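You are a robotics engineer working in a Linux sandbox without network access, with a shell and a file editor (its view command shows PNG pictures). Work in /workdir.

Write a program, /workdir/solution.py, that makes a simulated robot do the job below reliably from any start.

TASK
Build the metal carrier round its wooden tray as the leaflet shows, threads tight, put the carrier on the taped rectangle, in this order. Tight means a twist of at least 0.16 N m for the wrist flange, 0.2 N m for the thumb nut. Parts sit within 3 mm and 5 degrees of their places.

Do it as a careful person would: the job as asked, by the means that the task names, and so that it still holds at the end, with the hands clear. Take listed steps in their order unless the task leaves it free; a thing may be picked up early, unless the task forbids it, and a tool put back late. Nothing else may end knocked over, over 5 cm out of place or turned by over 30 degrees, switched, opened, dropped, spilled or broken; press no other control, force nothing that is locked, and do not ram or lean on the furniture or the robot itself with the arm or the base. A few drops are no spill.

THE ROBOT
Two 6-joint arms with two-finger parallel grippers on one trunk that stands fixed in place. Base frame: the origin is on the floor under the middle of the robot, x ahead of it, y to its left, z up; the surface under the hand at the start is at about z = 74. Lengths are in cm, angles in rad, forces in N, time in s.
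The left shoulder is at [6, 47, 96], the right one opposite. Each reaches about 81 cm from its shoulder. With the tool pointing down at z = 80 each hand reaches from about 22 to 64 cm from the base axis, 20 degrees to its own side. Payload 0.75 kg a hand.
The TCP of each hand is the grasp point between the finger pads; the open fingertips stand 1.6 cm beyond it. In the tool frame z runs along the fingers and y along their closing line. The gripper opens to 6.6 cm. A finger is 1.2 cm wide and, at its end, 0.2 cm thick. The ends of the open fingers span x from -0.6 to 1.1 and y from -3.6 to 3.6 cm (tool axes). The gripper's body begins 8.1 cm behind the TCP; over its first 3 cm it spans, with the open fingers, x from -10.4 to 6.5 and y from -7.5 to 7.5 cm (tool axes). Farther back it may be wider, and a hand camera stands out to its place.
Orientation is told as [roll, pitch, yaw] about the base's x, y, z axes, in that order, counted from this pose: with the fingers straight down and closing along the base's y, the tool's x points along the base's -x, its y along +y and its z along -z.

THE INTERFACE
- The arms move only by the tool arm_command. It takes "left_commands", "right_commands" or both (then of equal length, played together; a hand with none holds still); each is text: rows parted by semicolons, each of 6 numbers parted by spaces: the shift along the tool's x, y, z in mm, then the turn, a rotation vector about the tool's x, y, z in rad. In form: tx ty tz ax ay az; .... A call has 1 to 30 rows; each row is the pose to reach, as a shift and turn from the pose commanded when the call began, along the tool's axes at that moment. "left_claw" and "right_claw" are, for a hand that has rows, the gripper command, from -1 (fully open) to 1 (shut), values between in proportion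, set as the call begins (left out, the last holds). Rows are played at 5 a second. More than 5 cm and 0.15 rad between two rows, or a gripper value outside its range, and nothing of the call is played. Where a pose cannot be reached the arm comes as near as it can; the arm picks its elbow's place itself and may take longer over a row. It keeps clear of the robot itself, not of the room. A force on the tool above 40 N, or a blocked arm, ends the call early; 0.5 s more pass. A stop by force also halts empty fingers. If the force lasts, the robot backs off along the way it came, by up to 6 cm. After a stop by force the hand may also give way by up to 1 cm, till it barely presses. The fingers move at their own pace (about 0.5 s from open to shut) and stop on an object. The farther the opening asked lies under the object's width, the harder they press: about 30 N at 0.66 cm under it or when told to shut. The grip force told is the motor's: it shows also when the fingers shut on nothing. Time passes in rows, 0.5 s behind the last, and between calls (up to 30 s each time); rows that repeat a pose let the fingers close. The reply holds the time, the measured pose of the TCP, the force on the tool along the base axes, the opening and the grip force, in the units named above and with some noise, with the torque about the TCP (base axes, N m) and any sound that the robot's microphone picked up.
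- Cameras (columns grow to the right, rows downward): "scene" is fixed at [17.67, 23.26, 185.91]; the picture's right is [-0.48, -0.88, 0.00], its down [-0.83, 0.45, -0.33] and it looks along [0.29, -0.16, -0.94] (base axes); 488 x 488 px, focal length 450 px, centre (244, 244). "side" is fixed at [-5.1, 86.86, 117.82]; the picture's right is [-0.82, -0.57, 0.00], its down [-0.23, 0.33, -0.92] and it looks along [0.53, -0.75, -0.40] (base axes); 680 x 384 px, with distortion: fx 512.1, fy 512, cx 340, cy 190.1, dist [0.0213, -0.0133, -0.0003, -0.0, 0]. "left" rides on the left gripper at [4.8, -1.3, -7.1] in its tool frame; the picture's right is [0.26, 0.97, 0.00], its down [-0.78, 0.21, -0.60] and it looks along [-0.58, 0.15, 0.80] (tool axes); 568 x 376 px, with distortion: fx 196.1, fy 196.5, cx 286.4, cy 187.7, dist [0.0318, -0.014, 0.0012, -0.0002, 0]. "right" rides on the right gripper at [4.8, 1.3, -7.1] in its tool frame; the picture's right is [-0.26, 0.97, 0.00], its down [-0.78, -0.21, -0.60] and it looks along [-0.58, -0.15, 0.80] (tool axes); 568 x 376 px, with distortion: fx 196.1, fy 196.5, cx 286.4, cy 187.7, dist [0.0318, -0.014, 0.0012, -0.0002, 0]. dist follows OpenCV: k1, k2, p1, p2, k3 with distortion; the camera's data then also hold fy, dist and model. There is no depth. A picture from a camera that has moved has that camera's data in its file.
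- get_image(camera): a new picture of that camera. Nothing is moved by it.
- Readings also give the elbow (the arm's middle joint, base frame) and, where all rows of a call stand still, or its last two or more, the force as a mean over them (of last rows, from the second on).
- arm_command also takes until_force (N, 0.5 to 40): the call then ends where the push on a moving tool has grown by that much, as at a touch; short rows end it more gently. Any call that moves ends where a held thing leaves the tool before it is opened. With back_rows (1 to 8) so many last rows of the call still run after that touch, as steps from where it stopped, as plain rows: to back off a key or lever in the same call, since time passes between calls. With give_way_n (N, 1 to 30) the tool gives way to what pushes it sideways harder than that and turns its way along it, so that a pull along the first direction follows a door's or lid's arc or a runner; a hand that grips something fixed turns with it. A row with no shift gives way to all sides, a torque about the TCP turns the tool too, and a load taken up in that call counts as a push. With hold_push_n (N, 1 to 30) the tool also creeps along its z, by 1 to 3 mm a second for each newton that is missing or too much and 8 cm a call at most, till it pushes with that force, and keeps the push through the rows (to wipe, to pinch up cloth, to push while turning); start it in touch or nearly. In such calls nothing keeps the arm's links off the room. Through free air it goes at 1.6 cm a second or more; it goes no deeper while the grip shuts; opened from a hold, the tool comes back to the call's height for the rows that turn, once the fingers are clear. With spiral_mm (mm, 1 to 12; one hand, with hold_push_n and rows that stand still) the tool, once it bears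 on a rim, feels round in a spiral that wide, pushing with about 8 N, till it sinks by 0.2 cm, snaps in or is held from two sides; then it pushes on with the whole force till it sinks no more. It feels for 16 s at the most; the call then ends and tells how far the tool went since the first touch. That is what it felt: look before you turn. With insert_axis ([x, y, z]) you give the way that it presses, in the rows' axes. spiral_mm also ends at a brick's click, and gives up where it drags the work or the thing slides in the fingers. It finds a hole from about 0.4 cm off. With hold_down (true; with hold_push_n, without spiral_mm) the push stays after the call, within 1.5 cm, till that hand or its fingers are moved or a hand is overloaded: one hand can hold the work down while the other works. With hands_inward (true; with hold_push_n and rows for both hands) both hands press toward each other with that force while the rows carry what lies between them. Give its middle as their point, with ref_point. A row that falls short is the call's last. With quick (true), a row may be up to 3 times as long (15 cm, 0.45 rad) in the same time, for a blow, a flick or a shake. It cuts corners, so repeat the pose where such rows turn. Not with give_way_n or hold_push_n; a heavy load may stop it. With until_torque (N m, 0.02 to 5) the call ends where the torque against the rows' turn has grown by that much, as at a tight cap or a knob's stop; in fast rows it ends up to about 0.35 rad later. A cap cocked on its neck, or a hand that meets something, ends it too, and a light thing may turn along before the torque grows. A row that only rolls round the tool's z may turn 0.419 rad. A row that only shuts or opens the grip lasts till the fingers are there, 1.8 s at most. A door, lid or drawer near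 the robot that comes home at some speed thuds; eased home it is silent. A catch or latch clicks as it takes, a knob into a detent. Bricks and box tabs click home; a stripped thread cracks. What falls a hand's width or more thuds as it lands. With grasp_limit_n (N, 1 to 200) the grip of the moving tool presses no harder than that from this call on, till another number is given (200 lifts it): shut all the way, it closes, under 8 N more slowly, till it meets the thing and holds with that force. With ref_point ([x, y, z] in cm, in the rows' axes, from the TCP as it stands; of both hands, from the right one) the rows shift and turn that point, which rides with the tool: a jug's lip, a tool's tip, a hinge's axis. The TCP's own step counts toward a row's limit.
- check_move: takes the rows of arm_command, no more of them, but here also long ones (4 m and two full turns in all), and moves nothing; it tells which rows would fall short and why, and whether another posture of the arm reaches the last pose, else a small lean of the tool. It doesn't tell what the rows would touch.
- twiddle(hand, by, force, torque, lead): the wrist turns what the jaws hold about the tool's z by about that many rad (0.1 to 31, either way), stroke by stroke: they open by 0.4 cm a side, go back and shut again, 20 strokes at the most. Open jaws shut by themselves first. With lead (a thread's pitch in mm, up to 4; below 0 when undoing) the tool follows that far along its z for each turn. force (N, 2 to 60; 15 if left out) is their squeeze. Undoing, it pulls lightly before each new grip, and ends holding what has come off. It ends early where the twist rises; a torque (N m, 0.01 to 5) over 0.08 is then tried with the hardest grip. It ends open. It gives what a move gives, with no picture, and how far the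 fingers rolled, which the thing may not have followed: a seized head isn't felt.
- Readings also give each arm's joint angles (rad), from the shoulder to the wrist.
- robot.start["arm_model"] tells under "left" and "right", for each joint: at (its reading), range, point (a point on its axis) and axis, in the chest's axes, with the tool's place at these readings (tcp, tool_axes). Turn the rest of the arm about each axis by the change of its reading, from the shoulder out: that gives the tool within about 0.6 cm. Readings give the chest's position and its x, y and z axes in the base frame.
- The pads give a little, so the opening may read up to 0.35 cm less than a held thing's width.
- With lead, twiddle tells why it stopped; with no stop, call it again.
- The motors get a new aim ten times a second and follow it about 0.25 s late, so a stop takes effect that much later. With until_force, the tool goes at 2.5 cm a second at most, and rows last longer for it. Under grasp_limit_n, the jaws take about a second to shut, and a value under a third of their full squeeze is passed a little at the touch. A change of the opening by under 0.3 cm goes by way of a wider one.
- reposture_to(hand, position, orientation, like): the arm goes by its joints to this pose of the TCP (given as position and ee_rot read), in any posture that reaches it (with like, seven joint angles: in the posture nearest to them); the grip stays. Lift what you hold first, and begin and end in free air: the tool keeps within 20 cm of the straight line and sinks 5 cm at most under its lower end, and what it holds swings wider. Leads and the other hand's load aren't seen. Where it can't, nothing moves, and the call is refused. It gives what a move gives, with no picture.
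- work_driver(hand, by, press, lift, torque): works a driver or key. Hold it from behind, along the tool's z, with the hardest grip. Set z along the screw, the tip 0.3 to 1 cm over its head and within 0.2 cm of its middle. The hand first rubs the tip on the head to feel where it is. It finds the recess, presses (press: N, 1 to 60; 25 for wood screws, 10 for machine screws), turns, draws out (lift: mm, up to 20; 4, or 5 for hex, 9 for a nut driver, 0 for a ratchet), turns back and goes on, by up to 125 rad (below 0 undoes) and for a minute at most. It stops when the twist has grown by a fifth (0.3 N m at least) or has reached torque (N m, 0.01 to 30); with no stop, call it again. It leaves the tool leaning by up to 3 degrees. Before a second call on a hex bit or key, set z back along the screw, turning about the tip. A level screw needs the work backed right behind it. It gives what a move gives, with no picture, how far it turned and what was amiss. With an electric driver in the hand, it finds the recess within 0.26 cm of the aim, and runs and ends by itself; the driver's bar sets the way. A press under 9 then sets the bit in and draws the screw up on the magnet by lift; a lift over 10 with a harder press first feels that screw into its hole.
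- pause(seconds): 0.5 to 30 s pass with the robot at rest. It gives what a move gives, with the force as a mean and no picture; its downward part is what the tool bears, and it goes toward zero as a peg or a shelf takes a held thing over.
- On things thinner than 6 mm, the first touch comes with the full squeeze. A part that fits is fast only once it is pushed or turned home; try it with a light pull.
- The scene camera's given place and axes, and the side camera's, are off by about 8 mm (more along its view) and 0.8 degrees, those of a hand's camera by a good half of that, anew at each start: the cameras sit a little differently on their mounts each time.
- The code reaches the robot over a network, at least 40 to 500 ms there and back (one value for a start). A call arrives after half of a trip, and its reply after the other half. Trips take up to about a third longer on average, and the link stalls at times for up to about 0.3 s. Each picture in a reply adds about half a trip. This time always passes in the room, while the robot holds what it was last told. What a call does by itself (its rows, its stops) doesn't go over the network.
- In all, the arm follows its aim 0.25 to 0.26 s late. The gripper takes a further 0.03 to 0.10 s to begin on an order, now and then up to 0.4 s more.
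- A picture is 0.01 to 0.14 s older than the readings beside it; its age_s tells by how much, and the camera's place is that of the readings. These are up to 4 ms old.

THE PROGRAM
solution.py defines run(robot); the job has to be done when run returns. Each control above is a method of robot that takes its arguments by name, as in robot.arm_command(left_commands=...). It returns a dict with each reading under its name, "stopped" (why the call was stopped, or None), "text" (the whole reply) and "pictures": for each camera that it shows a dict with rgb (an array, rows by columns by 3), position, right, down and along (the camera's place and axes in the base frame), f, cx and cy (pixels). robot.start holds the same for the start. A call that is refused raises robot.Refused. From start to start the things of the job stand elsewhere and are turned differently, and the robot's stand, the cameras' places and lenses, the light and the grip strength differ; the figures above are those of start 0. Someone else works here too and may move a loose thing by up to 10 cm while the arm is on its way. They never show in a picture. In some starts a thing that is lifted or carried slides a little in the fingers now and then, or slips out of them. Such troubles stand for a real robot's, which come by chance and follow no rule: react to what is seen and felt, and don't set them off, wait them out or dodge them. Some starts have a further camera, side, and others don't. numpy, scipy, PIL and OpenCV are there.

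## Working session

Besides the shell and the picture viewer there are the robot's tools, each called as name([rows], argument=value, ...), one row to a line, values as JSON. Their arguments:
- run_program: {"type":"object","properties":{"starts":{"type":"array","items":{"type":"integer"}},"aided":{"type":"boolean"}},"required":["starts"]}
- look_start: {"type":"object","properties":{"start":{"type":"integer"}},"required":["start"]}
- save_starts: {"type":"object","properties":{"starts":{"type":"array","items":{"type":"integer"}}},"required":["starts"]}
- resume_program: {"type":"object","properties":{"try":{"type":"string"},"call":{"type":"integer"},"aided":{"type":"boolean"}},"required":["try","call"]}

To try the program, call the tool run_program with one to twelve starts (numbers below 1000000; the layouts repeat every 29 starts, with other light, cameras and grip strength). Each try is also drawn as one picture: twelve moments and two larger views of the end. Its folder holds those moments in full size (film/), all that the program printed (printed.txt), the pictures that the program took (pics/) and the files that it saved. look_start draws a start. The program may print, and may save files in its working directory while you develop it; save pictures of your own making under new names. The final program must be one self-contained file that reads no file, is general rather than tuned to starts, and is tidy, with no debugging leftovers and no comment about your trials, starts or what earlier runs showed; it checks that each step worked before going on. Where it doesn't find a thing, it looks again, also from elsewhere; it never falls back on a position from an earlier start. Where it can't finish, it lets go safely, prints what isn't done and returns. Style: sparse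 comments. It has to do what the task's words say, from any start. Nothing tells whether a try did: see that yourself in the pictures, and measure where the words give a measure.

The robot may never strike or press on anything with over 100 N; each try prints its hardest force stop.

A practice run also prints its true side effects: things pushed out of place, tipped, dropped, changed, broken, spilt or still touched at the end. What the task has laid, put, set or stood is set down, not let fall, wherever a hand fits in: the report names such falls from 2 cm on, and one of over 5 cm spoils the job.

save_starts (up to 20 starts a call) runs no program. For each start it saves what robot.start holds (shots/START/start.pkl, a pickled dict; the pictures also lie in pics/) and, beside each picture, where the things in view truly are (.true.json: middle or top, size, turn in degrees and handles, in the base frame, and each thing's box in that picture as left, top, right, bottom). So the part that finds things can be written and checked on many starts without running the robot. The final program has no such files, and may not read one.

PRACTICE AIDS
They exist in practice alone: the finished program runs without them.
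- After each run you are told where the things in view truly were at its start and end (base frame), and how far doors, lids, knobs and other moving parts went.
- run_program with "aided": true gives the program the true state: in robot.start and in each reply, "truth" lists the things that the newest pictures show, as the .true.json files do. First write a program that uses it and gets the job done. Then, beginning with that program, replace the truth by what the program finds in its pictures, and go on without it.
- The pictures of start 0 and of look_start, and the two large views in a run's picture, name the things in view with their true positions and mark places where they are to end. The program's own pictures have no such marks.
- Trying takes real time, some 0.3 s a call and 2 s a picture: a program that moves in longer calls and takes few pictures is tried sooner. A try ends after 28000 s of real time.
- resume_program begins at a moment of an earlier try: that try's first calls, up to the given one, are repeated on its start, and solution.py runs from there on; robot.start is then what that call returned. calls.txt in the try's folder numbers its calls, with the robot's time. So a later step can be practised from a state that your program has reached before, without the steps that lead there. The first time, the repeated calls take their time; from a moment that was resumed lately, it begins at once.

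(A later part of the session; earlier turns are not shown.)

```bash
cd /workdir && cat src/a_geom.py src/b_shape.py src/c_parts.py
```

```text
"""Builds the cartridge carrier as its leaflet shows and puts it on the taped rectangle."""
import contextlib
import copy
import functools
import itertools

import cv2
import numpy as np
from scipy.sparse.csgraph import dijkstra
from scipy.spatial import ConvexHull
from scipy.spatial.transform import Rotation

TABLE = 74.0
I3 = np.eye(3)
EX, EY, EZ = I3
DOWN = np.diag([-1.0, 1.0, -1.0])
PI = np.pi
norm = np.linalg.norm
rng = np.random.default_rng(0)


class Trouble(Exception):
    """A step did not work out."""


class Unseen(Trouble):
    def __init__(self, thing):
        super().__init__(f"the {thing.name} is not where it should be")
        self.thing = thing


# ---------------------------------------------------------------- geometry

def vec(*a):
    return np.array(a, float)


def grid(*axes):
    return np.stack(np.meshgrid(*axes, indexing="ij"), -1).reshape(-1, len(axes)).astype(float)


def unit(v):
    return v / (norm(v, axis=-1, keepdims=True) + 1e-12)


def wrap(a, period=2 * PI):
    return (a + period / 2) % period - period / 2


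CROSS = np.array([np.cross(e, I3).T for e in I3])


def skew(v):
    return (v @ CROSS.reshape(3, 9)).reshape(v.shape + (3,))


def exp(w):
    w = np.asarray(w, float)
    a = np.sqrt((w * w).sum(-1))[..., None, None] + 1e-12
    K = skew(w) / a
    return I3 + np.sin(a) * K + (1 - np.cos(a)) * K @ K


def log(R):
    return Rotation.from_matrix(R).as_rotvec()


def turn(axis, a):
    a = np.asarray(a, float)[..., None, None]
    return I3 + np.sin(a) * CROSS[axis] + (1 - np.cos(a)) * (CROSS[axis] @ CROSS[axis])


Rx, Ry, Rz = (functools.partial(turn, axis) for axis in range(3))


class Pose:
    """A place with a rotation, or an array of them."""

    def __init__(self, p=(0, 0, 0), R=I3):
        self.p, self.R = np.asarray(p, float), np.asarray(R, float)
        if self.p.shape[:-1] != self.R.shape[:-2]:
            shape = np.broadcast_shapes(self.p.shape[:-1], self.R.shape[:-2])
            self.p, self.R = np.broadcast_to(self.p, shape + (3,)), np.broadcast_to(self.R, shape + (3, 3))

    def __matmul__(self, o):
        return Pose(self.p + (self.R @ o.p[..., None])[..., 0], self.R @ o.R)

    def __call__(self, pts):
        pts = np.asarray(pts, float)
        return self.R @ pts + self.p if pts.ndim == 1 else pts @ self.R.swapaxes(-1, -2) + self.p[..., None, :]

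    def __getitem__(self, i):
        return Pose(self.p[i], self.R[i])

    @property
    def inv(self):
        back = self.R.swapaxes(-1, -2)
        return Pose(-(back @ self.p[..., None])[..., 0], back)

    @property
    def yaw(self):
        return np.arctan2(self.R[..., 1, 0], self.R[..., 0, 0])

    def shifted(self, d):
        return Pose(self.p + d, self.R)

    def nudged(self, x):
        """Shifted by x[:3] and turned about its own origin by x[3:], in the outer axes."""
        return Pose(self.p + x[..., :3], exp(x[..., 3:]) @ self.R)

    def minus(self, o):
        return np.concatenate([self.p - o.p, log(self.R @ o.R.swapaxes(-1, -2))], -1)


def flat(x, y, yaw=0.0, z=TABLE):
    return Pose(np.stack(np.broadcast_arrays(x, y, z), -1), Rz(yaw))


def both(R):
    """The rotation R for shifts and turns together."""
    return np.kron(np.eye(2), R)


def lever(d):
    """How a nudge of one point acts on a point that lies d from it."""
    out = np.eye(6)
    out[:3, 3:] = -skew(d)
    return out


def turned(cov, R):
    return both(R) @ cov @ both(R).T


def spread(*sigmas):
    return np.diag(np.square(sigmas))


# ---------------------------------------------------------------- kinematics

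SHOULDER = {"left": vec(6, 47, 96), "right": vec(6, -47, 96)}
SIGN = {"left": -1, "right": 1}
UPPER, CRANK, FORE, WRIST = 30.59, 0.196, 30.0, 19.98


def chain(hand, q):
    """Tool pose, and each joint's axis and place, for six joint angles."""
    s, q = SIGN[hand], np.moveaxis(q, -1, 0)
    R1 = Rz(s * q[0])
    R2 = R1 @ Ry(q[1] + CRANK)
    elbow = SHOULDER[hand] + UPPER * R2[..., 2]
    R3 = R2 @ Ry(q[2] - CRANK)
    wrist = elbow + FORE * R3[..., 2]
    R4 = R3 @ Rz(s * q[3])
    R6 = R4 @ Ry(q[4]) @ Rz(s * q[5])
    shoulder = SHOULDER[hand] + 0 * elbow
    axes = np.stack([s * R1[..., 2], R1[..., 1], R1[..., 1], s * R3[..., 2], R4[..., 1], s * R6[..., 2]], -2)
    return Pose(wrist + WRIST * R6[..., 2], R6), axes, np.stack([shoulder, shoulder, elbow, wrist, wrist, wrist], -2)


def stretch(hand, T):
    return norm(T.p - WRIST * T.R[..., 2] - SHOULDER[hand], axis=-1)


def joints(hand, T):
    s = SIGN[hand]
    x, y, z = np.moveaxis(T.p - WRIST * T.R[..., 2] - SHOULDER[hand], -1, 0)
    bend = np.arccos(np.clip((x * x + y * y + z * z - UPPER ** 2 - FORE ** 2) / (2 * UPPER * FORE), -1, 1))
    az = np.arctan2(y, x)
    up = np.arctan2(np.hypot(x, y), z) - np.arctan2(FORE * np.sin(bend), UPPER + FORE * np.cos(bend))
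    M = (Rz(az) @ Ry(up + bend)).swapaxes(-1, -2) @ T.R
    return np.stack([s * az, up - CRANK, bend + CRANK, s * np.arctan2(M[..., 1, 2], M[..., 0, 2]),
                     np.arccos(np.clip(M[..., 2, 2], -1, 1)), s * np.arctan2(M[..., 2, 1], -M[..., 2, 0])], -1)


# ---------------------------------------------------------------- shapes

GROUND, WARM, BRASS, RED, BLUE, GREY, WHITE, DARK, TAPE, OTHER = range(10)
SIDES = (-1, 1)


def circle(c, r, n, axis=EZ):
    u = unit(np.cross(axis, EY if abs(axis[1]) < 0.9 else EX))
    t = np.arange(n)[:, None] * 2 * PI / n
    return np.asarray(c, float) + r * (np.cos(t) * u + np.sin(t) * np.cross(axis, u))


def oblong(x, y, z):
    return np.array([(-x, -y, z), (x, -y, z), (x, y, z), (-x, y, z)], float)


class Shape:
    """A rigid thing: edges and colours for the cameras, solids that hide things, boxes to keep clear of."""
    FACES = 12

    def __init__(self):
        self.lines, self.cones, self.cache = [], [], {}
        self.solids, self.boxes, self.spots = np.zeros((0, self.FACES, 4)), np.zeros((0, 2, 3)), np.zeros((0, 5))

    def line(self, a, b, w=1.0, n1=(0, 0, 0), n2=(0, 0, 0)):
        self.lines.append(np.r_[a, b, n1, n2, w].astype(float))

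    def loop(self, pts, w=1.0, normal=(0, 0, 0)):
        for a, b in zip(pts, np.roll(pts, -1, 0)):
            self.line(a, b, w, normal, normal)

    def ring(self, c, r, w=1.0, axis=EZ):
        self.loop(circle(c, r * 1.006, 20, axis), w)

    def solid(self, pts, w=0.0):
        pts = np.asarray(pts, float)
        eq = ConvexHull(pts).equations
        eq = eq[np.unique(eq.round(4) + 0.0, axis=0, return_index=True)[1]]
        self.solids = np.r_[self.solids, [np.r_[eq, np.tile([0, 0, 0, -1.0], (self.FACES - len(eq), 1))]]]
        on = np.abs(pts @ eq[:, :3].T + eq[:, 3]) < 1e-3
        for i, j in itertools.combinations(range(len(pts)), 2) if w else ():
            faces = np.flatnonzero(on[i] & on[j])
            if len(faces) == 2:
                self.line(pts[i], pts[j], w, eq[faces[0], :3], eq[faces[1], :3])

    def block(self, x, y, z, w=1.0):
        self.solid(grid(x, y, z), w)

    def cone(self, a, b, ra, rb=None, w=1.0, ends=(0, 0)):
        a, b, rb = vec(*a), vec(*b), rb or ra
        axis = unit(b - a)
        self.solid(np.r_[circle(a, ra * 0.98, 10, axis), circle(b, rb * 0.98, 10, axis)])
        self.cones.append((a, b, ra, rb, w))
        for c, r, e in ((a, ra, ends[0]), (b, rb, ends[1])):
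            if e:
                self.ring(c, r, e, axis)

    def post(self, x, z, r, w=1.0, ends=(0, 1)):
        self.cone((x, 0, z[0]), (x, 0, z[1]), r, r, w, ends)

    def bulk(self, x, y, z):
        ends = np.c_[x, y, z]
        self.boxes = np.r_[self.boxes, [[ends.mean(0), np.abs(ends[1] - ends[0]) / 2]]]

    def paint(self, pts, colour, w=1.0):
        pts = np.asarray(pts, float).reshape(-1, 3)
        self.spots = np.r_[self.spots, np.c_[pts, np.tile([colour, w / len(pts)], (len(pts), 1))]]

    def add(self, other, at):
        """Takes in another shape that stands at a pose within this one."""
        self.lines += [np.r_[at(L[:3]), at(L[3:6]), at.R @ L[6:9], at.R @ L[9:12], L[12]] for L in other.lines]
        self.cones += [(at(a), at(b), *rest) for a, b, *rest in other.cones]
        faces = other.solids[..., :3] @ at.R.T
        self.solids = np.r_[self.solids, np.dstack([faces, other.solids[..., 3] - faces @ at.p])]
        self.spots = np.r_[self.spots, np.c_[at(other.spots[:, :3]), other.spots[:, 3:] * (1, 0.2)]]
        return self

    def edges(self, eye, step):
        """Points, directions and weights of the edges that face the eye."""
        if step not in self.cache:
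            out = [np.zeros((0, 13))]
            for L in self.lines:
                d = L[3:6] - L[:3]
                n = max(1, int(round(norm(d) / step)))
                rest = np.r_[unit(d), L[6:12], L[12] * min(1.0, norm(d) / n / step)]
                out.append(np.c_[L[:3] + (np.arange(n)[:, None] + 0.5) / n * d, np.tile(rest, (n, 1))])
            self.cache[step] = np.vstack(out)
        E = self.cache[step]
        f1, f2 = (np.sum((eye - E[:, :3]) * E[:, i:i + 3], 1) for i in (6, 9))
        crease = (np.minimum(f1, f2) > 0) & (np.abs(f1 - f2) > 1e-9)
        out = [np.c_[E[:, :6], E[:, 12] * np.where(crease, 0.6, 1)][np.maximum(f1, f2) >= 0]]
        for a, b, ra, rb, w in self.cones:
            axis, length = unit(b - a), norm(b - a)
            along = (eye - a) @ axis
            off = eye - a - along * axis
            c = (ra + (rb - ra) * along / length) / (norm(off) + 1e-9)
            if w and abs(c) < 0.95:
                n = max(1, int(round(length / step)))
                t = (np.arange(n)[:, None] + 0.5) / n
                for s in SIDES:
                    r = c * unit(off) + s * np.sqrt(1 - c * c) * skew(axis) @ unit(off)
                    d = b + rb * r - a - ra * r
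                    rest = np.r_[unit(d), w * min(1.0, length / n / step)]
                    out.append(np.c_[a + ra * r + t * d, np.tile(rest, (n, 1))])
        return np.vstack(out)

    def hides(self, eye, pts, margin):
        """Which points lie behind or inside this shape, seen from the eye."""
        S = self.solids.astype(np.float32)
        at_eye = (S[:, :, :3] @ eye + S[:, :, 3] - margin).astype(np.float32)
        rate = S[:, :, :3] @ (pts - eye).T.astype(np.float32)
        rate[np.abs(rate) < 1e-7] = 1e-7
        t = -at_eye[:, :, None] / rate
        enter, leave = np.where(rate < 0, t, 0).max(1), np.where(rate > 0, t, 1).min(1)
        return (np.minimum(leave, 1) > np.maximum(enter, 0)).any(0)

    def balls(self):
        """Centres and radii of balls that cover the boxes."""
        if "balls" not in self.cache:
            out = []
            for middle, half in self.boxes:
                r = np.clip(half.min(), 0.15, 1.5)
                span = np.maximum(half - r, 0)
                pts = middle + grid(*(np.linspace(-s, s, 1 + int(np.ceil(2 * s / 2.2))) for s in span))
                out.append(np.c_[pts, np.full(len(pts), r)])
            self.cache["balls"] = np.vstack(out)
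        return self.cache["balls"]


ROD, ROD_TOP, SLOT, HANDLE, HANDLE_Z, FRAME = 9.7, 17.8, 8.1, 12.9, 5.4, 0.4
PITCH, NIPPLE = 3.4, 5.5


def carrier_shape(x=10.6, y=9.38, win_x=5.54, win_y=7.84, ear_x=13.6, ear_y=4.48, post=3.8, bar=0.56, rod=0.29,
                  stop=1.35, tab=0.68, jaw=2.5, gap=0.22, flare=0.36, cheek=0.61, face=0.35):
    S = Shape()
    S.block((-4, 4), (-10.8, -y), (0, tab))
    S.bulk((-x, x), (-10.8, y), (0, FRAME))
    for s in SIDES:
        for xs, ys in (((s * win_x, s * x), (-y, y)), ((-win_x, win_x), (s * win_y, s * y)),
                       ((s * x, s * ear_x), (-ear_y, ear_y))):
            S.loop(grid(xs, ys, [face])[[0, 1, 3, 2]])
        S.block((-3, 3), (s * 9.1, s * 9.35), (FRAME, stop))
        S.post(s * ROD, (FRAME, ROD_TOP - 0.2), rod, ends=(0.5, 0))
        S.cone((s * ROD, 0, ROD_TOP - 0.2), (s * ROD, 0, ROD_TOP), rod, 0.2, ends=(0, 1))
        S.cone((s * HANDLE, 0.8 - post, HANDLE_Z), (s * HANDLE, post - 0.8, HANDLE_Z), bar)
        S.bulk((-3, 3), (s * 9.1, s * 9.35), (0, stop))
        S.bulk((s * ROD - 0.3, s * ROD + 0.3), (-0.3, 0.3), (0, ROD_TOP))
        S.bulk((s * HANDLE - 0.5, s * HANDLE + 0.5), (-4.3, 4.3), (HANDLE_Z - 0.5, HANDLE_Z + 0.5))
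        for t in SIDES:
            S.bulk((s * HANDLE - 0.6, s * HANDLE + 0.6), (t * 3.2, t * 4.4), (0, HANDLE_Z))
            S.cone((s * HANDLE, t * post, 0.8), (s * HANDLE, t * post, HANDLE_Z - 0.8), bar)
            S.bulk((s * SLOT - cheek, s * SLOT + cheek), (t * 4.6, t * 7.1), (0, jaw))
            S.block((s * SLOT - cheek, s * SLOT + cheek), (t * 6.82, t * 7.03), (FRAME, jaw))
            for k in SIDES:
                S.solid([(s * SLOT + k * dx, t * dy, z) for dy in (4.6, 6.65)
                         for dx, z in ((gap, FRAME), (cheek, FRAME), (flare, jaw), (cheek, jaw))], 1)
    S.paint(grid((-3, -1.5, 0, 1.5, 3), [-10.1], [tab]), RED, 1.5)
    S.paint(grid((-9.5, -6.6, 6.6, 9.5), (-8, -3, 3, 8), [FRAME]), GREY, 1.5)
    S.paint(grid((-HANDLE, HANDLE), (-2.5, 0, 2.5), [HANDLE_Z]), DARK, 0.5)
    return S


def tray_shape(x=7.3, y=8.9, z=2.2, wall=0.31, floor=0.42, rib=0.98, rib_half=0.545, rib_x=6.85):
    S = Shape()
    S.block((-x, x), (-y, y), (0, floor), 0)
    S.bulk((-x, x), (-y, y), (0, floor))
    for outline in (oblong(x, y, z), oblong(x - wall, y - wall, z), oblong(x, y, 0)):
        S.loop(outline)
    for s in SIDES:
        for xs, ys in (((s * x, s * (x - wall)), (-y, y)), ((-x, x), (s * y, s * (y - wall)))):
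            S.block(xs, ys, (0, z), 0)
            S.bulk(xs, ys, (0, z))
        for middle in (0.5 * s * PITCH, 1.5 * s * PITCH):
            S.block((-rib_x, rib_x), (middle - rib_half, middle + rib_half), (floor, rib))
        S.block((-rib_x, rib_x), (s * (2.5 * PITCH - rib_half), s * (y - wall)), (floor, rib))
    S.paint(grid((-6, -2, 2, 6), (-7.6, -2.5, 2.5, 7.6), [1.5]), WARM, 2)
    S.paint(np.r_[grid((-9, 9), (-6, 0, 6), [0]), grid((-5, 0, 5), (-10.6, 10.6), [0])], GROUND, 0.7)
    return S


def cartridge_shape():
    S = Shape()
    S.cone((-6.8, 0, 0), (-6.68, 0, 0), 1.0, ends=(1.5, 0.5))
    S.cone((-6.25, 0, 0), (0.72, 0, 0), 1.04, 0.93, ends=(1, 0))
    S.cone((0.72, 0, 0), (1.6, 0, 0), 0.93, 0.7)
    S.cone((1.6, 0, 0), (3.04, 0, 0), 0.7, ends=(0, 1.5))
    S.cone((3.04, 0, 0), (4.3, 0, 0), 0.65, 0.6)
    S.cone((4.3, 0, 0), (5.5, 0, 0), 0.6, 0.47)
    S.cone((5.5, 0, 0), (6.8, 0, 0), 0.47, 0.05, w=2)
    S.bulk((-6.8, 2), (-1, 1), (-1, 1))
    S.bulk((2, 6.8), (-0.6, 0.6), (-0.6, 0.6))
    S.paint(grid((-6, -4, -2, 0, 2, 4, 5), (-0.45, 0.45), [0.3]), WARM)
    return S


def pad_shape(x=7.22, y=8.5, z=1.02, floor=0.3, rib=0.54):
    S = Shape()
    S.block((-x, x), (-y, y), (0, floor))
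    S.bulk((-x, x), (-y, y), (0, floor))
    for middle in PITCH * np.arange(-2.5, 3):
        S.block((-x, x), np.clip((middle - rib, middle + rib), -y, y), (floor, z), 0.6)
    S.paint(grid((-5.5, 0, 5.5), PITCH * np.arange(-1.5, 2), [z]), DARK, 1)
    S.paint(grid((-6, -2, 2, 6), (-7.5, -3.4, 0, 3.4, 7.5), [z]), OTHER, 1)
    S.paint(np.r_[grid((-9, 9), (-6, 0, 6), [0]), grid((-5, 0, 5), (-10.3, 10.3), [0])], GROUND, 0.7)
    return S


def plate_shape(x=0.2, y=6.6, z=15.0, shoulder=12.36, tab=4.0, a=3.48, az=11.58, bz=7.0, sill=2.17, c=1.45, cz=5.8,
                d=2.1, e=5.57, f=0.5, fz=6.7):
    S = Shape()
    for ys, zs in (((-y, y), (0, shoulder)), ((-tab, tab), (shoulder, z))):
        S.block((-x, x), ys, zs, 0)
        S.bulk((-x, x), ys, zs)
    half = [(y, 0), (y, shoulder), (tab, shoulder), (tab, z)]
    outline = half + [(-u, v) for u, v in half[::-1]]
    holes = [[(-a, az), (a, az), (0, bz)], [(-c, sill), (c, sill), (0, cz)]]
    holes += [[(s * d, sill), (s * e, sill), (s * f, fz)] for s in SIDES]
    for s in SIDES:
        S.loop([(s * x, u, v) for u, v in outline])
        for hole in holes:
            S.loop([(s * x, u, v) for u, v in hole], 0.5, s * EX)
    for u, v in outline:
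        S.line((-x, u, v), (x, u, v), 2)
    S.paint(grid([0], (-3, 0, 3), [z]), OTHER)
    return S


def rack_shape(x=4.5, y=7.03, z=2.7, board=0.9, slot=2.5, gap=0.25):
    S = Shape()
    S.block((-x, x), (-y, y), (0, board))
    S.bulk((-x, x), (-y, y), (0, z))
    for xs in ((-x, -slot - gap), (gap - slot, slot - gap), (slot + gap, x)):
        S.block(xs, (-y, y), (board, z))
    S.paint(grid((-3.5, 0, 3.5), (-6, -2, 2, 6), [z]), WARM, 2)
    S.paint(np.r_[grid((-6.5, 6.5), (-5, 0, 5), [0]), grid((-3, 3), (-9, 9), [0])], GROUND, 0.7)
    return S


def head_shape(x=10.8, y=1.97, bar=0.68, hole=0.34, body_x=3.52, body_y=1.81, body=3.26, k0=4.49, k1=6.56, ky=1.63,
               kz=2.86, nut=0.71, nut_z=3.16, nipple=0.34, nipple_z=4.3, stud=0.3, stud_z=4.6):
    S = Shape()
    S.block((-x, x), (-y, y), (0, bar))
    S.block((-body_x, body_x), (-body_y, body_y), (bar, body))
    S.post(0, (body, stud_z), stud, ends=(0.5, 1))
    S.bulk((-x, x), (-y, y), (0, bar))
    S.bulk((-k1, k1), (-body_y, body_y), (0, body))
    for s in SIDES:
        S.ring((s * ROD, 0, bar), hole, 2)
        S.block((s * k0, s * k1), (-ky, ky), (bar, kz))
        S.post(s * NIPPLE, (nut_z, nipple_z), nipple)
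        S.ring((s * NIPPLE, 0, nut_z), nut)
    for u in (-NIPPLE, 0, NIPPLE):
        S.bulk((u - 0.35, u + 0.35), (-0.35, 0.35), (body, stud_z))
    S.paint(grid((-NIPPLE, NIPPLE), [0], [nut_z + 0.3]), BRASS, 0.6)
    S.paint(grid((-9.5, -8, 8, 9.5), (-1.1, 1.1), [bar]), GREY, 1)
    S.paint(grid((-3, -1, 1, 3), (-1, 1), [body]), OTHER, 1)
    S.paint(np.r_[grid((-8, -3, 3, 8), (-4.5, 4.5), [0]), grid((-12.5, 12.5), [0], [0])], GROUND, 1)
    return S


def round_shape(r, z, colour):
    S = Shape()
    S.bulk((-r, r), (-r, r), (0, z))
    S.paint(circle((0, 0, z), 0.6 * r, 6), colour, 2)
    S.paint(circle((0, 0, z), r + 0.9, 10), GROUND, 1)
    return S


def nut_shape(r=1.26, z=1.5, hole=0.34, under=0.55):
    S = round_shape(r, z, BRASS)
    S.post(0, (under, z), r, ends=(0.5, 1))
    S.ring((0, 0, z), hole, 1.5)
    return S


def flange_shape(r=2.1, z=3.6, under=2.6, stem=1.12):
    S = round_shape(r, z, GREY)
    S.post(0, (under, z), r, 0.6, ends=(0.4, 1))
    S.post(0, (0, under), stem, 0.5, ends=(0.4, 0))
    return S


def coupler_shape(r=0.77, z=2.9, sleeve=1.25, neck=0.67, collar=0.75, under=2.62, hole=0.32):
    S = round_shape(r, z, BLUE)
    S.post(0, (0, sleeve), r, 0.6, ends=(0.6, 0.3))
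    S.post(0, (sleeve, under), neck, 0.6, ends=(0, 0))
    S.post(0, (under, z), collar, ends=(1, 1))
    S.ring((0, 0, z), hole)
    return S


def tape_shape(x=16.5, y=12.5, band=1.2):
    S = Shape()
    S.loop(oblong(x, y, 0))
    S.loop(oblong(x - band, y - band, 0))
    corners = oblong(x - band / 2, y - band / 2, 0)
    S.paint(np.linspace(corners, np.roll(corners, 1, 0), 7), TAPE)
    return S


def leaflet_shape(y=21.0, run=15.3, z=25.4):
    S = Shape()
    corners = np.array([(0, -y, 0), (0, y, 0), (run, y, z), (run, -y, z)], float)
    S.loop(corners)
    S.solid(np.r_[corners + 0.1 * EX, [(2 * run, -y, 0), (2 * run, y, 0)]])
    for t in np.arange(0, 1, 0.125):
        S.bulk((t * run, 2 * run), (-y, y), (0, (t + 0.125) * z))
    rim = corners.mean(0) + (corners - corners.mean(0)) * 0.93
    S.paint(np.linspace(rim, np.roll(rim, 1, 0), 6), WHITE, 2)
    S.paint(grid([-2], np.linspace(-19, 19, 8), [0]), GROUND, 1)
    return S


TIP = vec(0.43, 0, 1.5)


@functools.cache
def finger_shape(width):
    S = Shape()
    for s in SIDES:
        def at(x, z, out=0.0):
            return vec(x, s * (width / 2 + 0.1 - 0.107 * z + out), z)
        S.line(at(0.89, 1.5), at(-0.04, 1.5), 2)
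        S.line(at(-0.04, 1.5), at(-2.29, -4.5))
        S.line(at(0.3, -0.21), at(-1.49, -5), 0.6)
        S.line(at(0.3, -0.21), at(1.07, -4.16), 0.6)
        S.line(at(0.89, 1.5, 0.3), at(1.65, -2.35, 1.6))
        S.solid([at(x, z, out) for xs, z, thick in (((-0.04, 0.89), 1.5, 0.3), ((-3.04, 2.8), -6.5, 3.1))
                 for x in xs for out in (0, thick)])
    return S


@functools.cache
def hand_shape(width):
    """What hides things from the other cameras."""
    S = Shape().add(finger_shape(width), Pose())
    S.block((-3.5, 6.5), (-7.5, 7.5), (-12, -6.5), 0)
    S.block((-10.4, 3.5), (-3.5, 3.5), (-24, -8.5), 0)
    return S


@functools.cache
def hand_balls(hand, width):
    """Balls that cover the hand in the tool's frame, with more to spare the farther back they lie."""
    out = []
    for back in (0.15, 0.55, 1.1, 1.8, 2.7, 3.9, 5.5, 7.3):
        r = 0.15 + 0.17 * back
        for s, x in itertools.product(SIDES, np.linspace(r - 0.04 - 0.375 * back, 0.89 + 0.2 * back - r, 3)):
            out.append((x, s * (width / 2 - 0.06 + 0.107 * back + r), 1.5 - back, r + 0.12 * max(back - 2, 0)))
    side = 1.3 * SIGN[hand]
    return np.r_[out, grid((-1.3, 1.3), np.linspace(-6, 6, 7), [-9.2], [2.2]), grid([0], (-2.5, 2.5), [-11.5], [3.6]),
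                 grid((-8.7, -6, -3.5), (-1.2, 1.2), [-11.5], [2.9]), grid([0], [0], (-15, -18, -21), [3.9]),
                 [(5.3, side, -8.3, 2.0), (3.6, side, -9.6, 2.2)]]
```

```bash
cd /workdir && cat src/d_vision.py src/e_world.py
```

```text
# ---------------------------------------------------------------- vision

def ramp(x, a, b):
    return np.clip((x - a) / (b - a), 0, 1)


class View:
    """A picture with its lens; its pose has x to the right, y down and z along the view."""

    def __init__(self, pic):
        self.rgb = np.asarray(pic["rgb"])
        u, _, vt = np.linalg.svd(np.c_[pic["right"], pic["down"], pic["along"]])
        self.told = self.pose = Pose(pic["position"], u @ vt)
        self.f = vec(pic["f"], pic.get("fy", pic["f"]))
        self.c = vec(pic["cx"], pic["cy"]) - 0.5
        self.dist = np.array(pic.get("dist", np.zeros(5)), float)
        self.size = vec(*self.rgb.shape[1::-1])
        self.smooth = cv2.GaussianBlur(self.rgb.astype(np.float32), (0, 0), 0.7)
        r, g, b = cv2.split(self.smooth)
        total = r + g + b + 40
        self.feat = cv2.merge([np.sqrt(total / 3) / 5, 4 * (2 * g - r - b) / total, 2.5 * (r - b) / total])
        self.maps = {}

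    def project(self, P):
        x, y = (P[..., i] / np.maximum(P[..., 2], 0.5) for i in (0, 1))
        k1, k2, p1, p2, _ = self.dist
        r2 = np.minimum(x * x + y * y, 3.5)
        k = 1 + k1 * r2 + k2 * r2 * r2
        return np.stack([x * k + 2 * p1 * x * y + p2 * (r2 + 2 * x * x),
                         y * k + p1 * (r2 + 2 * y * y) + 2 * p2 * x * y], -1) * self.f + self.c

    def inside(self, uv, border=3):
        return np.all((uv > border) & (uv < self.size - 1 - border), -1)

    def pick(self, maps, layer, uv, outside):
        at = np.clip(uv + 0.5, 0, self.size - 1).astype(int)
        return np.where(self.inside(uv, 0), maps[layer, at[..., 1], at[..., 0]], outside)

    def soften(self, name, size):
        """The maps of that name, each spread over so many pixels."""
        if (name, size) not in self.maps:
            disc = cv2.getStructuringElement(cv2.MORPH_ELLIPSE, (2 * int(size / 3) + 1,) * 2)
            self.maps[name, size] = np.array([cv2.GaussianBlur(cv2.dilate(m, disc), (0, 0), 0.35 * size)
                                              for m in getattr(self, name)])
        return self.maps[name, size]

    def oriented(self):
        """For 12 directions, how much of an edge with that normal lies at each pixel."""
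        gx, gy = (cv2.Sobel(self.feat, cv2.CV_32F, i, 1 - i, ksize=3) / 8 for i in (1, 0))
        xx, xy, yy = (sum(cv2.split(m)) for m in (gx * gx, gx * gy, gy * gy))
        length = np.hypot(xx - yy, 2 * xy) + 1e-9
        power, c, s = (xx + yy) / (xx + yy + 0.05 ** 2), (xx - yy) / length / 2, xy / length
        turns = np.arange(12, dtype=np.float32) * np.float32(PI / 6)
        return [power * np.square(np.square(np.square(0.5 + c * np.cos(a) + s * np.sin(a)))) for a in turns]

    def colours(self):
        """How much each pixel has of each colour, with the table's green as the white balance."""
        r, g, b = cv2.split(self.smooth + 5)
        u, v, light = np.log(r / g), np.log(b / g), (r + g + b) / 3
        green = (u < -0.13) & (v < -0.07) & (v > -0.35) & (g > 55)
        level = 105.0
        if green.sum() > 2000:
            u, v, level = u - np.median(u[green]) - 0.25, v - np.median(v[green]) - 0.18, np.median(light[green])
        out = np.zeros((10,) + u.shape, np.float32)
        out[TAPE] = ramp(-v, 0.4, 0.65) * ramp(u, 0.24, 0.14)
        fringe = ramp(-v, 0.15, 0.25) * ramp(u + 0.4 * v, -0.18, -0.26)
        out[DARK] = ramp(light / level, 0.8, 0.55)
        out[GROUND] = np.maximum(ramp(np.hypot(u + 0.25, v + 0.18), 0.19, 0.09), np.maximum(out[TAPE], fringe))
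        out[RED] = ramp(u, 0.3, 0.55) * ramp(v, -0.5, -0.3)
        out[WARM] = ramp(u - v, 0.15, 0.4) * ramp(u, -0.04, 0.1) * (1 - out[RED])
        out[BLUE] = ramp(v - u, 0.2, 0.5)
        out[GREY] = ramp(np.hypot(u, v), 0.26, 0.14) * ramp(light / level, 0.5, 0.7)
        out[WHITE] = out[GREY] * ramp(light / level, 1.1, 1.4)
        out[BRASS] = np.max([out[WARM], out[TAPE], 0.8 * ramp(u, -0.16, -0.06) * ramp(light / level, 1.1, 1.4)], 0)
        out[OTHER] = 1 - out[GROUND]
        return out


def unhidden(view, pts, others):
    """Which points of the camera's frame are in the picture with nothing before them."""
    seen = (pts[:, 2] > 2) & view.inside(view.project(pts))
    for shape, rel, margin in others:
        back = rel.inv
        seen[seen] = ~shape.hides(back.p, back(pts[seen]), margin)
    return seen


def visible(view, shape, rel, others, px=4.0):
    """Place, direction and weight of the edge points that show of a shape at pose rel in the camera's frame."""
    step = 0.1 * 1.5 ** round(np.log(max(px * max(norm(rel.p), 9) / view.f[0], 0.1) / 0.1) / np.log(1.5))
    E = shape.edges(rel.inv.p, round(step, 3))
    return E[unhidden(view, rel(E[:, :3]), [*others, (shape, rel, -0.02)])]


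def normals(view, E, rel):
    P = rel(E[:, :3])
    uv = view.project(P)
    t = (view.project(P + 0.01 * E[:, 3:6] @ rel.R.T) - uv) / 0.01
    w = E[:, 6] * np.minimum(norm(t, axis=1) * P[:, 2] / view.f[0], 1)
    t = unit(t)
    return P, uv, np.c_[-t[:, 1], t[:, 0]], w


def slopes(view, P, n, origin):
    """How far each point moves along its normal in the picture as its body is nudged."""
    uv = view.project(P)
    g = np.stack([np.sum((view.project(P + 0.01 * e) - uv) * n, 1) / 0.01 for e in I3], 1)
    return np.c_[g, np.cross(P - origin, g)]


def matches(view, E, rel, sigma):
    """Soft matches to the picture's edges: residuals in pixels, weights, slopes, and the share matched."""
    P, uv, n, w = normals(view, E, rel)
    reach = int(2.5 * sigma + 2)
    s = np.arange(-reach, reach + 0.01, 0.5)
    at = uv[:, None, None] + s[:, None, None] * n[:, None, None] + vec(-1.5, 0, 1.5)[:, None] * (n[:, ::-1] * (1, -1))[:, None, None]
    at = at.reshape(len(E), -1, 2).astype(np.float32)
    F = cv2.remap(view.feat, at, None, cv2.INTER_LINEAR, borderMode=cv2.BORDER_REPLICATE)
    F = F.reshape(len(E), len(s), 3, 3).mean(2)
    g = norm(F[:, 2:] - F[:, :-2], axis=2)
    a, b, c = g[:, :-2], g[:, 1:-1], g[:, 2:]
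    peak = (b >= a) & (b > c)
    off = s[2:-2] + 0.25 * np.where(peak, (a - c) / np.minimum(a - 2 * b + c, -1e-9), 0)
    p = peak * b ** 2 / (b ** 2 + 0.05 ** 2) * (0.5 + np.minimum(b, 0.4) / 0.8) * np.exp(-0.5 * (off / sigma) ** 2)
    total = p.sum(1)
    share = w @ np.minimum(p.max(1) / 0.5, 1) / (w.sum() + 1e-9)
    return (p * off).sum(1) / (total + 1e-9), w * total / (total + 0.12), slopes(view, P, n, rel.p), share


def tint(view, spots, rels, maps=None):
    """How well the colours of the picture suit the spots, for each of the poses."""
    if not len(spots):
        return np.full(rels.p.shape[:-1], 0.5)
    maps = view.colours if maps is None else maps
    return view.pick(maps, spots[:, 3].astype(int), view.project(rels(spots[:, :3])), 0.4) @ spots[:, 4] / spots[:, 4].sum()


def peaks(points, scores, apart, count):
    """Indices of the best scores that lie apart from each other."""
    out, scores = [], scores.copy()
    while len(out) < count and scores.max() > -np.inf:
        out.append(scores.argmax())
        scores[np.abs(points - points[out[-1]]).max(1) < apart] = -np.inf
    return out


def rough_poses(view, E, spots, rel, root):
    """Searches the poses that root allows, from coarse to fine; gives the best few, in units of root."""
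    E = E[::1 + len(E) // 140]
    P, _, n, w = normals(view, E, rel)
    J = slopes(view, P, n, rel.p) @ root
    power, axes = np.linalg.eigh(2 * J.T @ (J * w[:, None]) / w.sum())
    scale = np.sqrt(np.maximum(power, 1e-6))
    layer = np.round(np.arctan2(n[:, 1], n[:, 0]) * 12 / PI).astype(int) % 12
    kept, reach = np.zeros((1, 6)), 2.6 * scale
    for size, count in ((12, 14), (6, 8), (3, 3)):
        steps = np.floor(reach / size + 0.4)
        if size > 3 and len(kept) * np.prod(2 * np.floor(2 * reach / size + 0.4) + 1) < 5000:
            continue
        stride = size * max(1.0, (len(kept) * np.prod(2 * steps + 1) / 12000) ** 0.3)
        near = grid(*(stride * np.arange(-k, k + 1) for k in np.floor(reach / stride + 0.4)))
        tried = (kept[:, None] + near).reshape(-1, 6)
        Z = (tried / scale) @ axes.T
        rels = rel.nudged(Z @ root.T)
        score = view.pick(view.soften("oriented", size), layer, view.project(rels(E[:, :3])), 0.2) @ w / w.sum()
        score += 0.4 * tint(view, spots, rels) - 0.006 * (Z * Z).sum(1)
        kept, reach = tried[peaks(tried, score, 1.5 * size, count)], np.minimum(reach, 0.6 * stride)
    return (kept / scale) @ axes.T


class Fit:
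    """The pose of a shape in the camera's frame, fitted to the picture from a guess with a covariance."""

    def __init__(self, view, shape, guess, cov, others=()):
        self.rel, self.share, self.tint, self.seen, self.part, self.score = guess, 0.0, 0.0, 0.0, 0.0, -1.0
        E = visible(view, shape, guess, others, 5.0)
        if E[:, 6].sum() < 3:
            return
        root = np.linalg.cholesky(cov)
        spots = shape.spots[unhidden(view, guess(shape.spots[:, :3]), others)]
        tries = [self.refine(view, shape, guess, root, z, others, spots, (2.5, 2, 1.5))
                 for z in rough_poses(view, E, spots, guess, root)]
        z = max(tries, key=lambda t: t[0])[1]
        self.score, z = self.refine(view, shape, guess, root, z, others, spots, (1.2, 1, 1))
        self.off = norm(z)
        E = shape.edges(self.rel.inv.p, 0.506)
        E = E[~shape.hides(self.rel.inv.p, E[:, :3], -0.02)]
        self.part = E[unhidden(view, self.rel(E[:, :3]), others), 6].sum() / (E[:, 6].sum() + 1e-9)

    def refine(self, view, shape, guess, root, z, others, spots, sigmas):
        self.rel = guess.nudged(root @ z)
        E = visible(view, shape, self.rel, others, 3.5)
        self.seen = E[:, 6].sum()
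        if self.seen < 3:
            return -1.0, z
        for sigma in sigmas:
            r, w, J, self.share = matches(view, E, self.rel, sigma)
            w = w * 0.6 / sigma ** 2
            self.info, self.pull = J.T @ (J * w[:, None]), J.T @ (w * r)
            self.at = self.rel
            z = z + np.linalg.solve(root.T @ self.info @ root + np.eye(6), root.T @ self.pull - z)
            self.rel = guess.nudged(root @ z)
        self.tint = float(tint(view, spots, self.rel))
        return self.share + 0.4 * self.tint - 0.006 * z @ z, z

    def verdict(self):
        """The pose by the picture alone, and its weight."""
        rel = self.at.nudged(np.linalg.solve(self.info + spread(0.5, 0.5, 0.5, 8, 8, 8), self.pull))
        noise = lever(rel.p) @ spread(*[0.03] * 3, *[0.0012] * 3) @ lever(rel.p).T
        noise += spread(0.02, 0.02, 0.003 * norm(rel.p), *[0.003] * 3)
        return rel, np.linalg.solve(np.eye(6) + self.info @ noise, self.info)


# ---------------------------------------------------------------- things and cameras

class Mark:
    """Where a thing stands on the table, for as long as nothing moves it."""
    LOOSE = spread(3, 3, 0.01, 0.001, 0.001, 0.3)

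    def __init__(self, pose, shift=0.3, turn=0.03):
        self.first = self.pose = flat(*pose.p[:2], pose.yaw)
        self.cov = spread(shift, shift, 0.01, 0.001, 0.001, turn)


class Thing:
    """A part. It stands on the table at its mark, or rides on its base (a hand or another thing) at rel.

    Home is where it ought to ride, and play the covariance of rel about that.
    """

    def __init__(self, name, shape, period):
        self.name, self.shape, self.period = name, shape, period
        self.base = self.rel = self.home = self.mark = self.play = self.last = self.origin = None
        self.radius = norm(np.abs(shape.boxes).sum(1), axis=1).max() if len(shape.boxes) else 0.0

    @property
    def stack(self):
        """The things that it rides on, from the bottom up, and itself."""
        return (self.base.stack if isinstance(self.base, Thing) else []) + [self]

    @property
    def known(self):
        return bool(self.stack[0].mark or self.stack[0].base)

    @property
    def pose(self):
        return self.mark.pose if self.base is None else self.base.pose @ self.rel

    def put(self, pose):
        if self.base is None:
            self.mark.pose = pose
        else:
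            self.rel = self.base.pose.inv @ pose

    def stand(self, pose, shift=0.3, turn=0.03):
        self.base, self.mark = None, Mark(pose, shift, turn)

    def ride(self, base, rel, play):
        self.base, self.rel, self.home, self.play, self.mark = base, rel, rel, play, None

    def lose(self):
        self.last = self.pose.p
        self.base = self.mark = None

    def on(self, other):
        return other in self.stack or self.stack[0].base is other


class Eye:
    """The scene camera, with what is known of its errors: x[6:] nudges it."""
    DOUBT = vec(*[1e-3] * 6, 1.0, 1.0, 1.8, 0.012, 0.012, 0.012)

    def __init__(self, name, mount):
        self.name, self.mount, self.x, self.cov = name, mount, np.zeros(12), spread(*self.DOUBT)

    def angles_of(self, view):
        return np.zeros(6)

    def camera(self, q):
        """The camera's pose, and how each error nudges it."""
        return self.mount.nudged(self.x[6:]), np.c_[np.zeros((6, 6)), np.eye(6)]


class Sighting:
    """What one picture says of a mark, or of the fingers where there is none."""

    def __init__(self, view, mark, fit):
        self.eye, self.q, self.mark = view.eye, view.q, mark
        self.rel, self.weight = fit.verdict()

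    def terms(self):
        """The miss, and its slopes by the eye's errors and by the mark's pose."""
        cam, J = self.eye.camera(self.q)
        if self.mark is None:
            pose, J[:, :6] = chain(self.eye.name, self.q + self.eye.x[:6])[0], 0
        else:
            pose = self.mark.pose
        into = both(cam.R.T)
        return (cam.inv @ pose).minus(self.rel), -into @ lever(pose.p - cam.p) @ J, into


def adjust(eyes, sightings, rounds=2):
    """Finds the errors of arms and cameras, and the marks, that agree best with all sightings."""
    marks = list({id(s.mark): s.mark for s in sightings if s.mark}.values())
    ends = np.cumsum([0] + [12] * len(eyes) + [6] * len(marks))
    slot = {id(o): np.arange(a, b) for o, a, b in zip(eyes + marks, ends, ends[1:])}
    prior = 1 / np.concatenate([e.DOUBT ** 2 for e in eyes] + [np.diag(Mark.LOOSE)] * len(marks))
    for again in range(rounds):
        H = np.diag(prior)
        b = -prior * np.concatenate([e.x for e in eyes] + [m.pose.minus(m.first) for m in marks])
        for s in sightings:
            miss, J, by_mark = s.terms()
            at = slot[id(s.eye)]
            if s.mark:
                J, at = np.c_[J, by_mark], np.r_[at, slot[id(s.mark)]]
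            s.miss = miss @ s.weight @ miss
            W = s.weight / (1 + s.miss / 15) if again or hasattr(s, "used") else s.weight
            H[np.ix_(at, at)] += J.T @ W @ J
            b[at] -= J.T @ W @ miss
            s.used = True
        cov = np.linalg.inv(H)
        step = cov @ b
        for o in eyes + marks:
            at = slot[id(o)]
            o.cov = cov[np.ix_(at, at)]
            if o in eyes:
                o.x = o.x + step[at]
            else:
                o.pose = o.pose.nudged(step[at])


def reconcile(things, views, fits):
    """Puts things where their plays and the (view, thing, fit) triples agree best, in the frame of the last view."""
    slot = {o: slice(6 * i, 6 * i + 6) for i, o in enumerate(things + views)}
    terms = []

    def term(miss, weight, *parts):
        J = np.zeros((6, 6 * len(slot)))
        for o, part in parts:
            J[:, slot[o]] = part
        terms.append((J, miss, weight))

    for view in views:
        term(np.zeros(6), spread(*[2.5] * 3, *[100] * 3) * (1e6 if view is views[-1] else 1), (view, np.eye(6)))
    for t in things:
        if t.base is None:
            term(np.zeros(6), spread(6, 6, 12, 300, 300, 120), (t, np.eye(6)))
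        else:
            base = [(t.base, -lever(t.pose.p - t.base.pose.p))] * (t.base in things)
            term(t.pose.minus(t.base.pose @ t.home), np.linalg.inv(turned(t.play, t.base.pose.R)), (t, np.eye(6)), *base)
    for view, t, fit in fits:
        cam, (rel, weight) = view.eye.camera(view.q)[0], fit.verdict()
        term(t.pose.minus(cam @ rel), turned(weight, cam.R), (t, np.eye(6)), (view, -lever(t.pose.p - cam.p)))
    step = -np.linalg.solve(sum(J.T @ W @ J for J, _, W in terms), sum(J.T @ W @ miss for J, miss, W in terms))
    for t, pose in [(t, t.pose.nudged(step[slot[t]])) for t in things]:
        t.put(pose)
        if isinstance(t.base, Arm):
            t.home = t.rel
```

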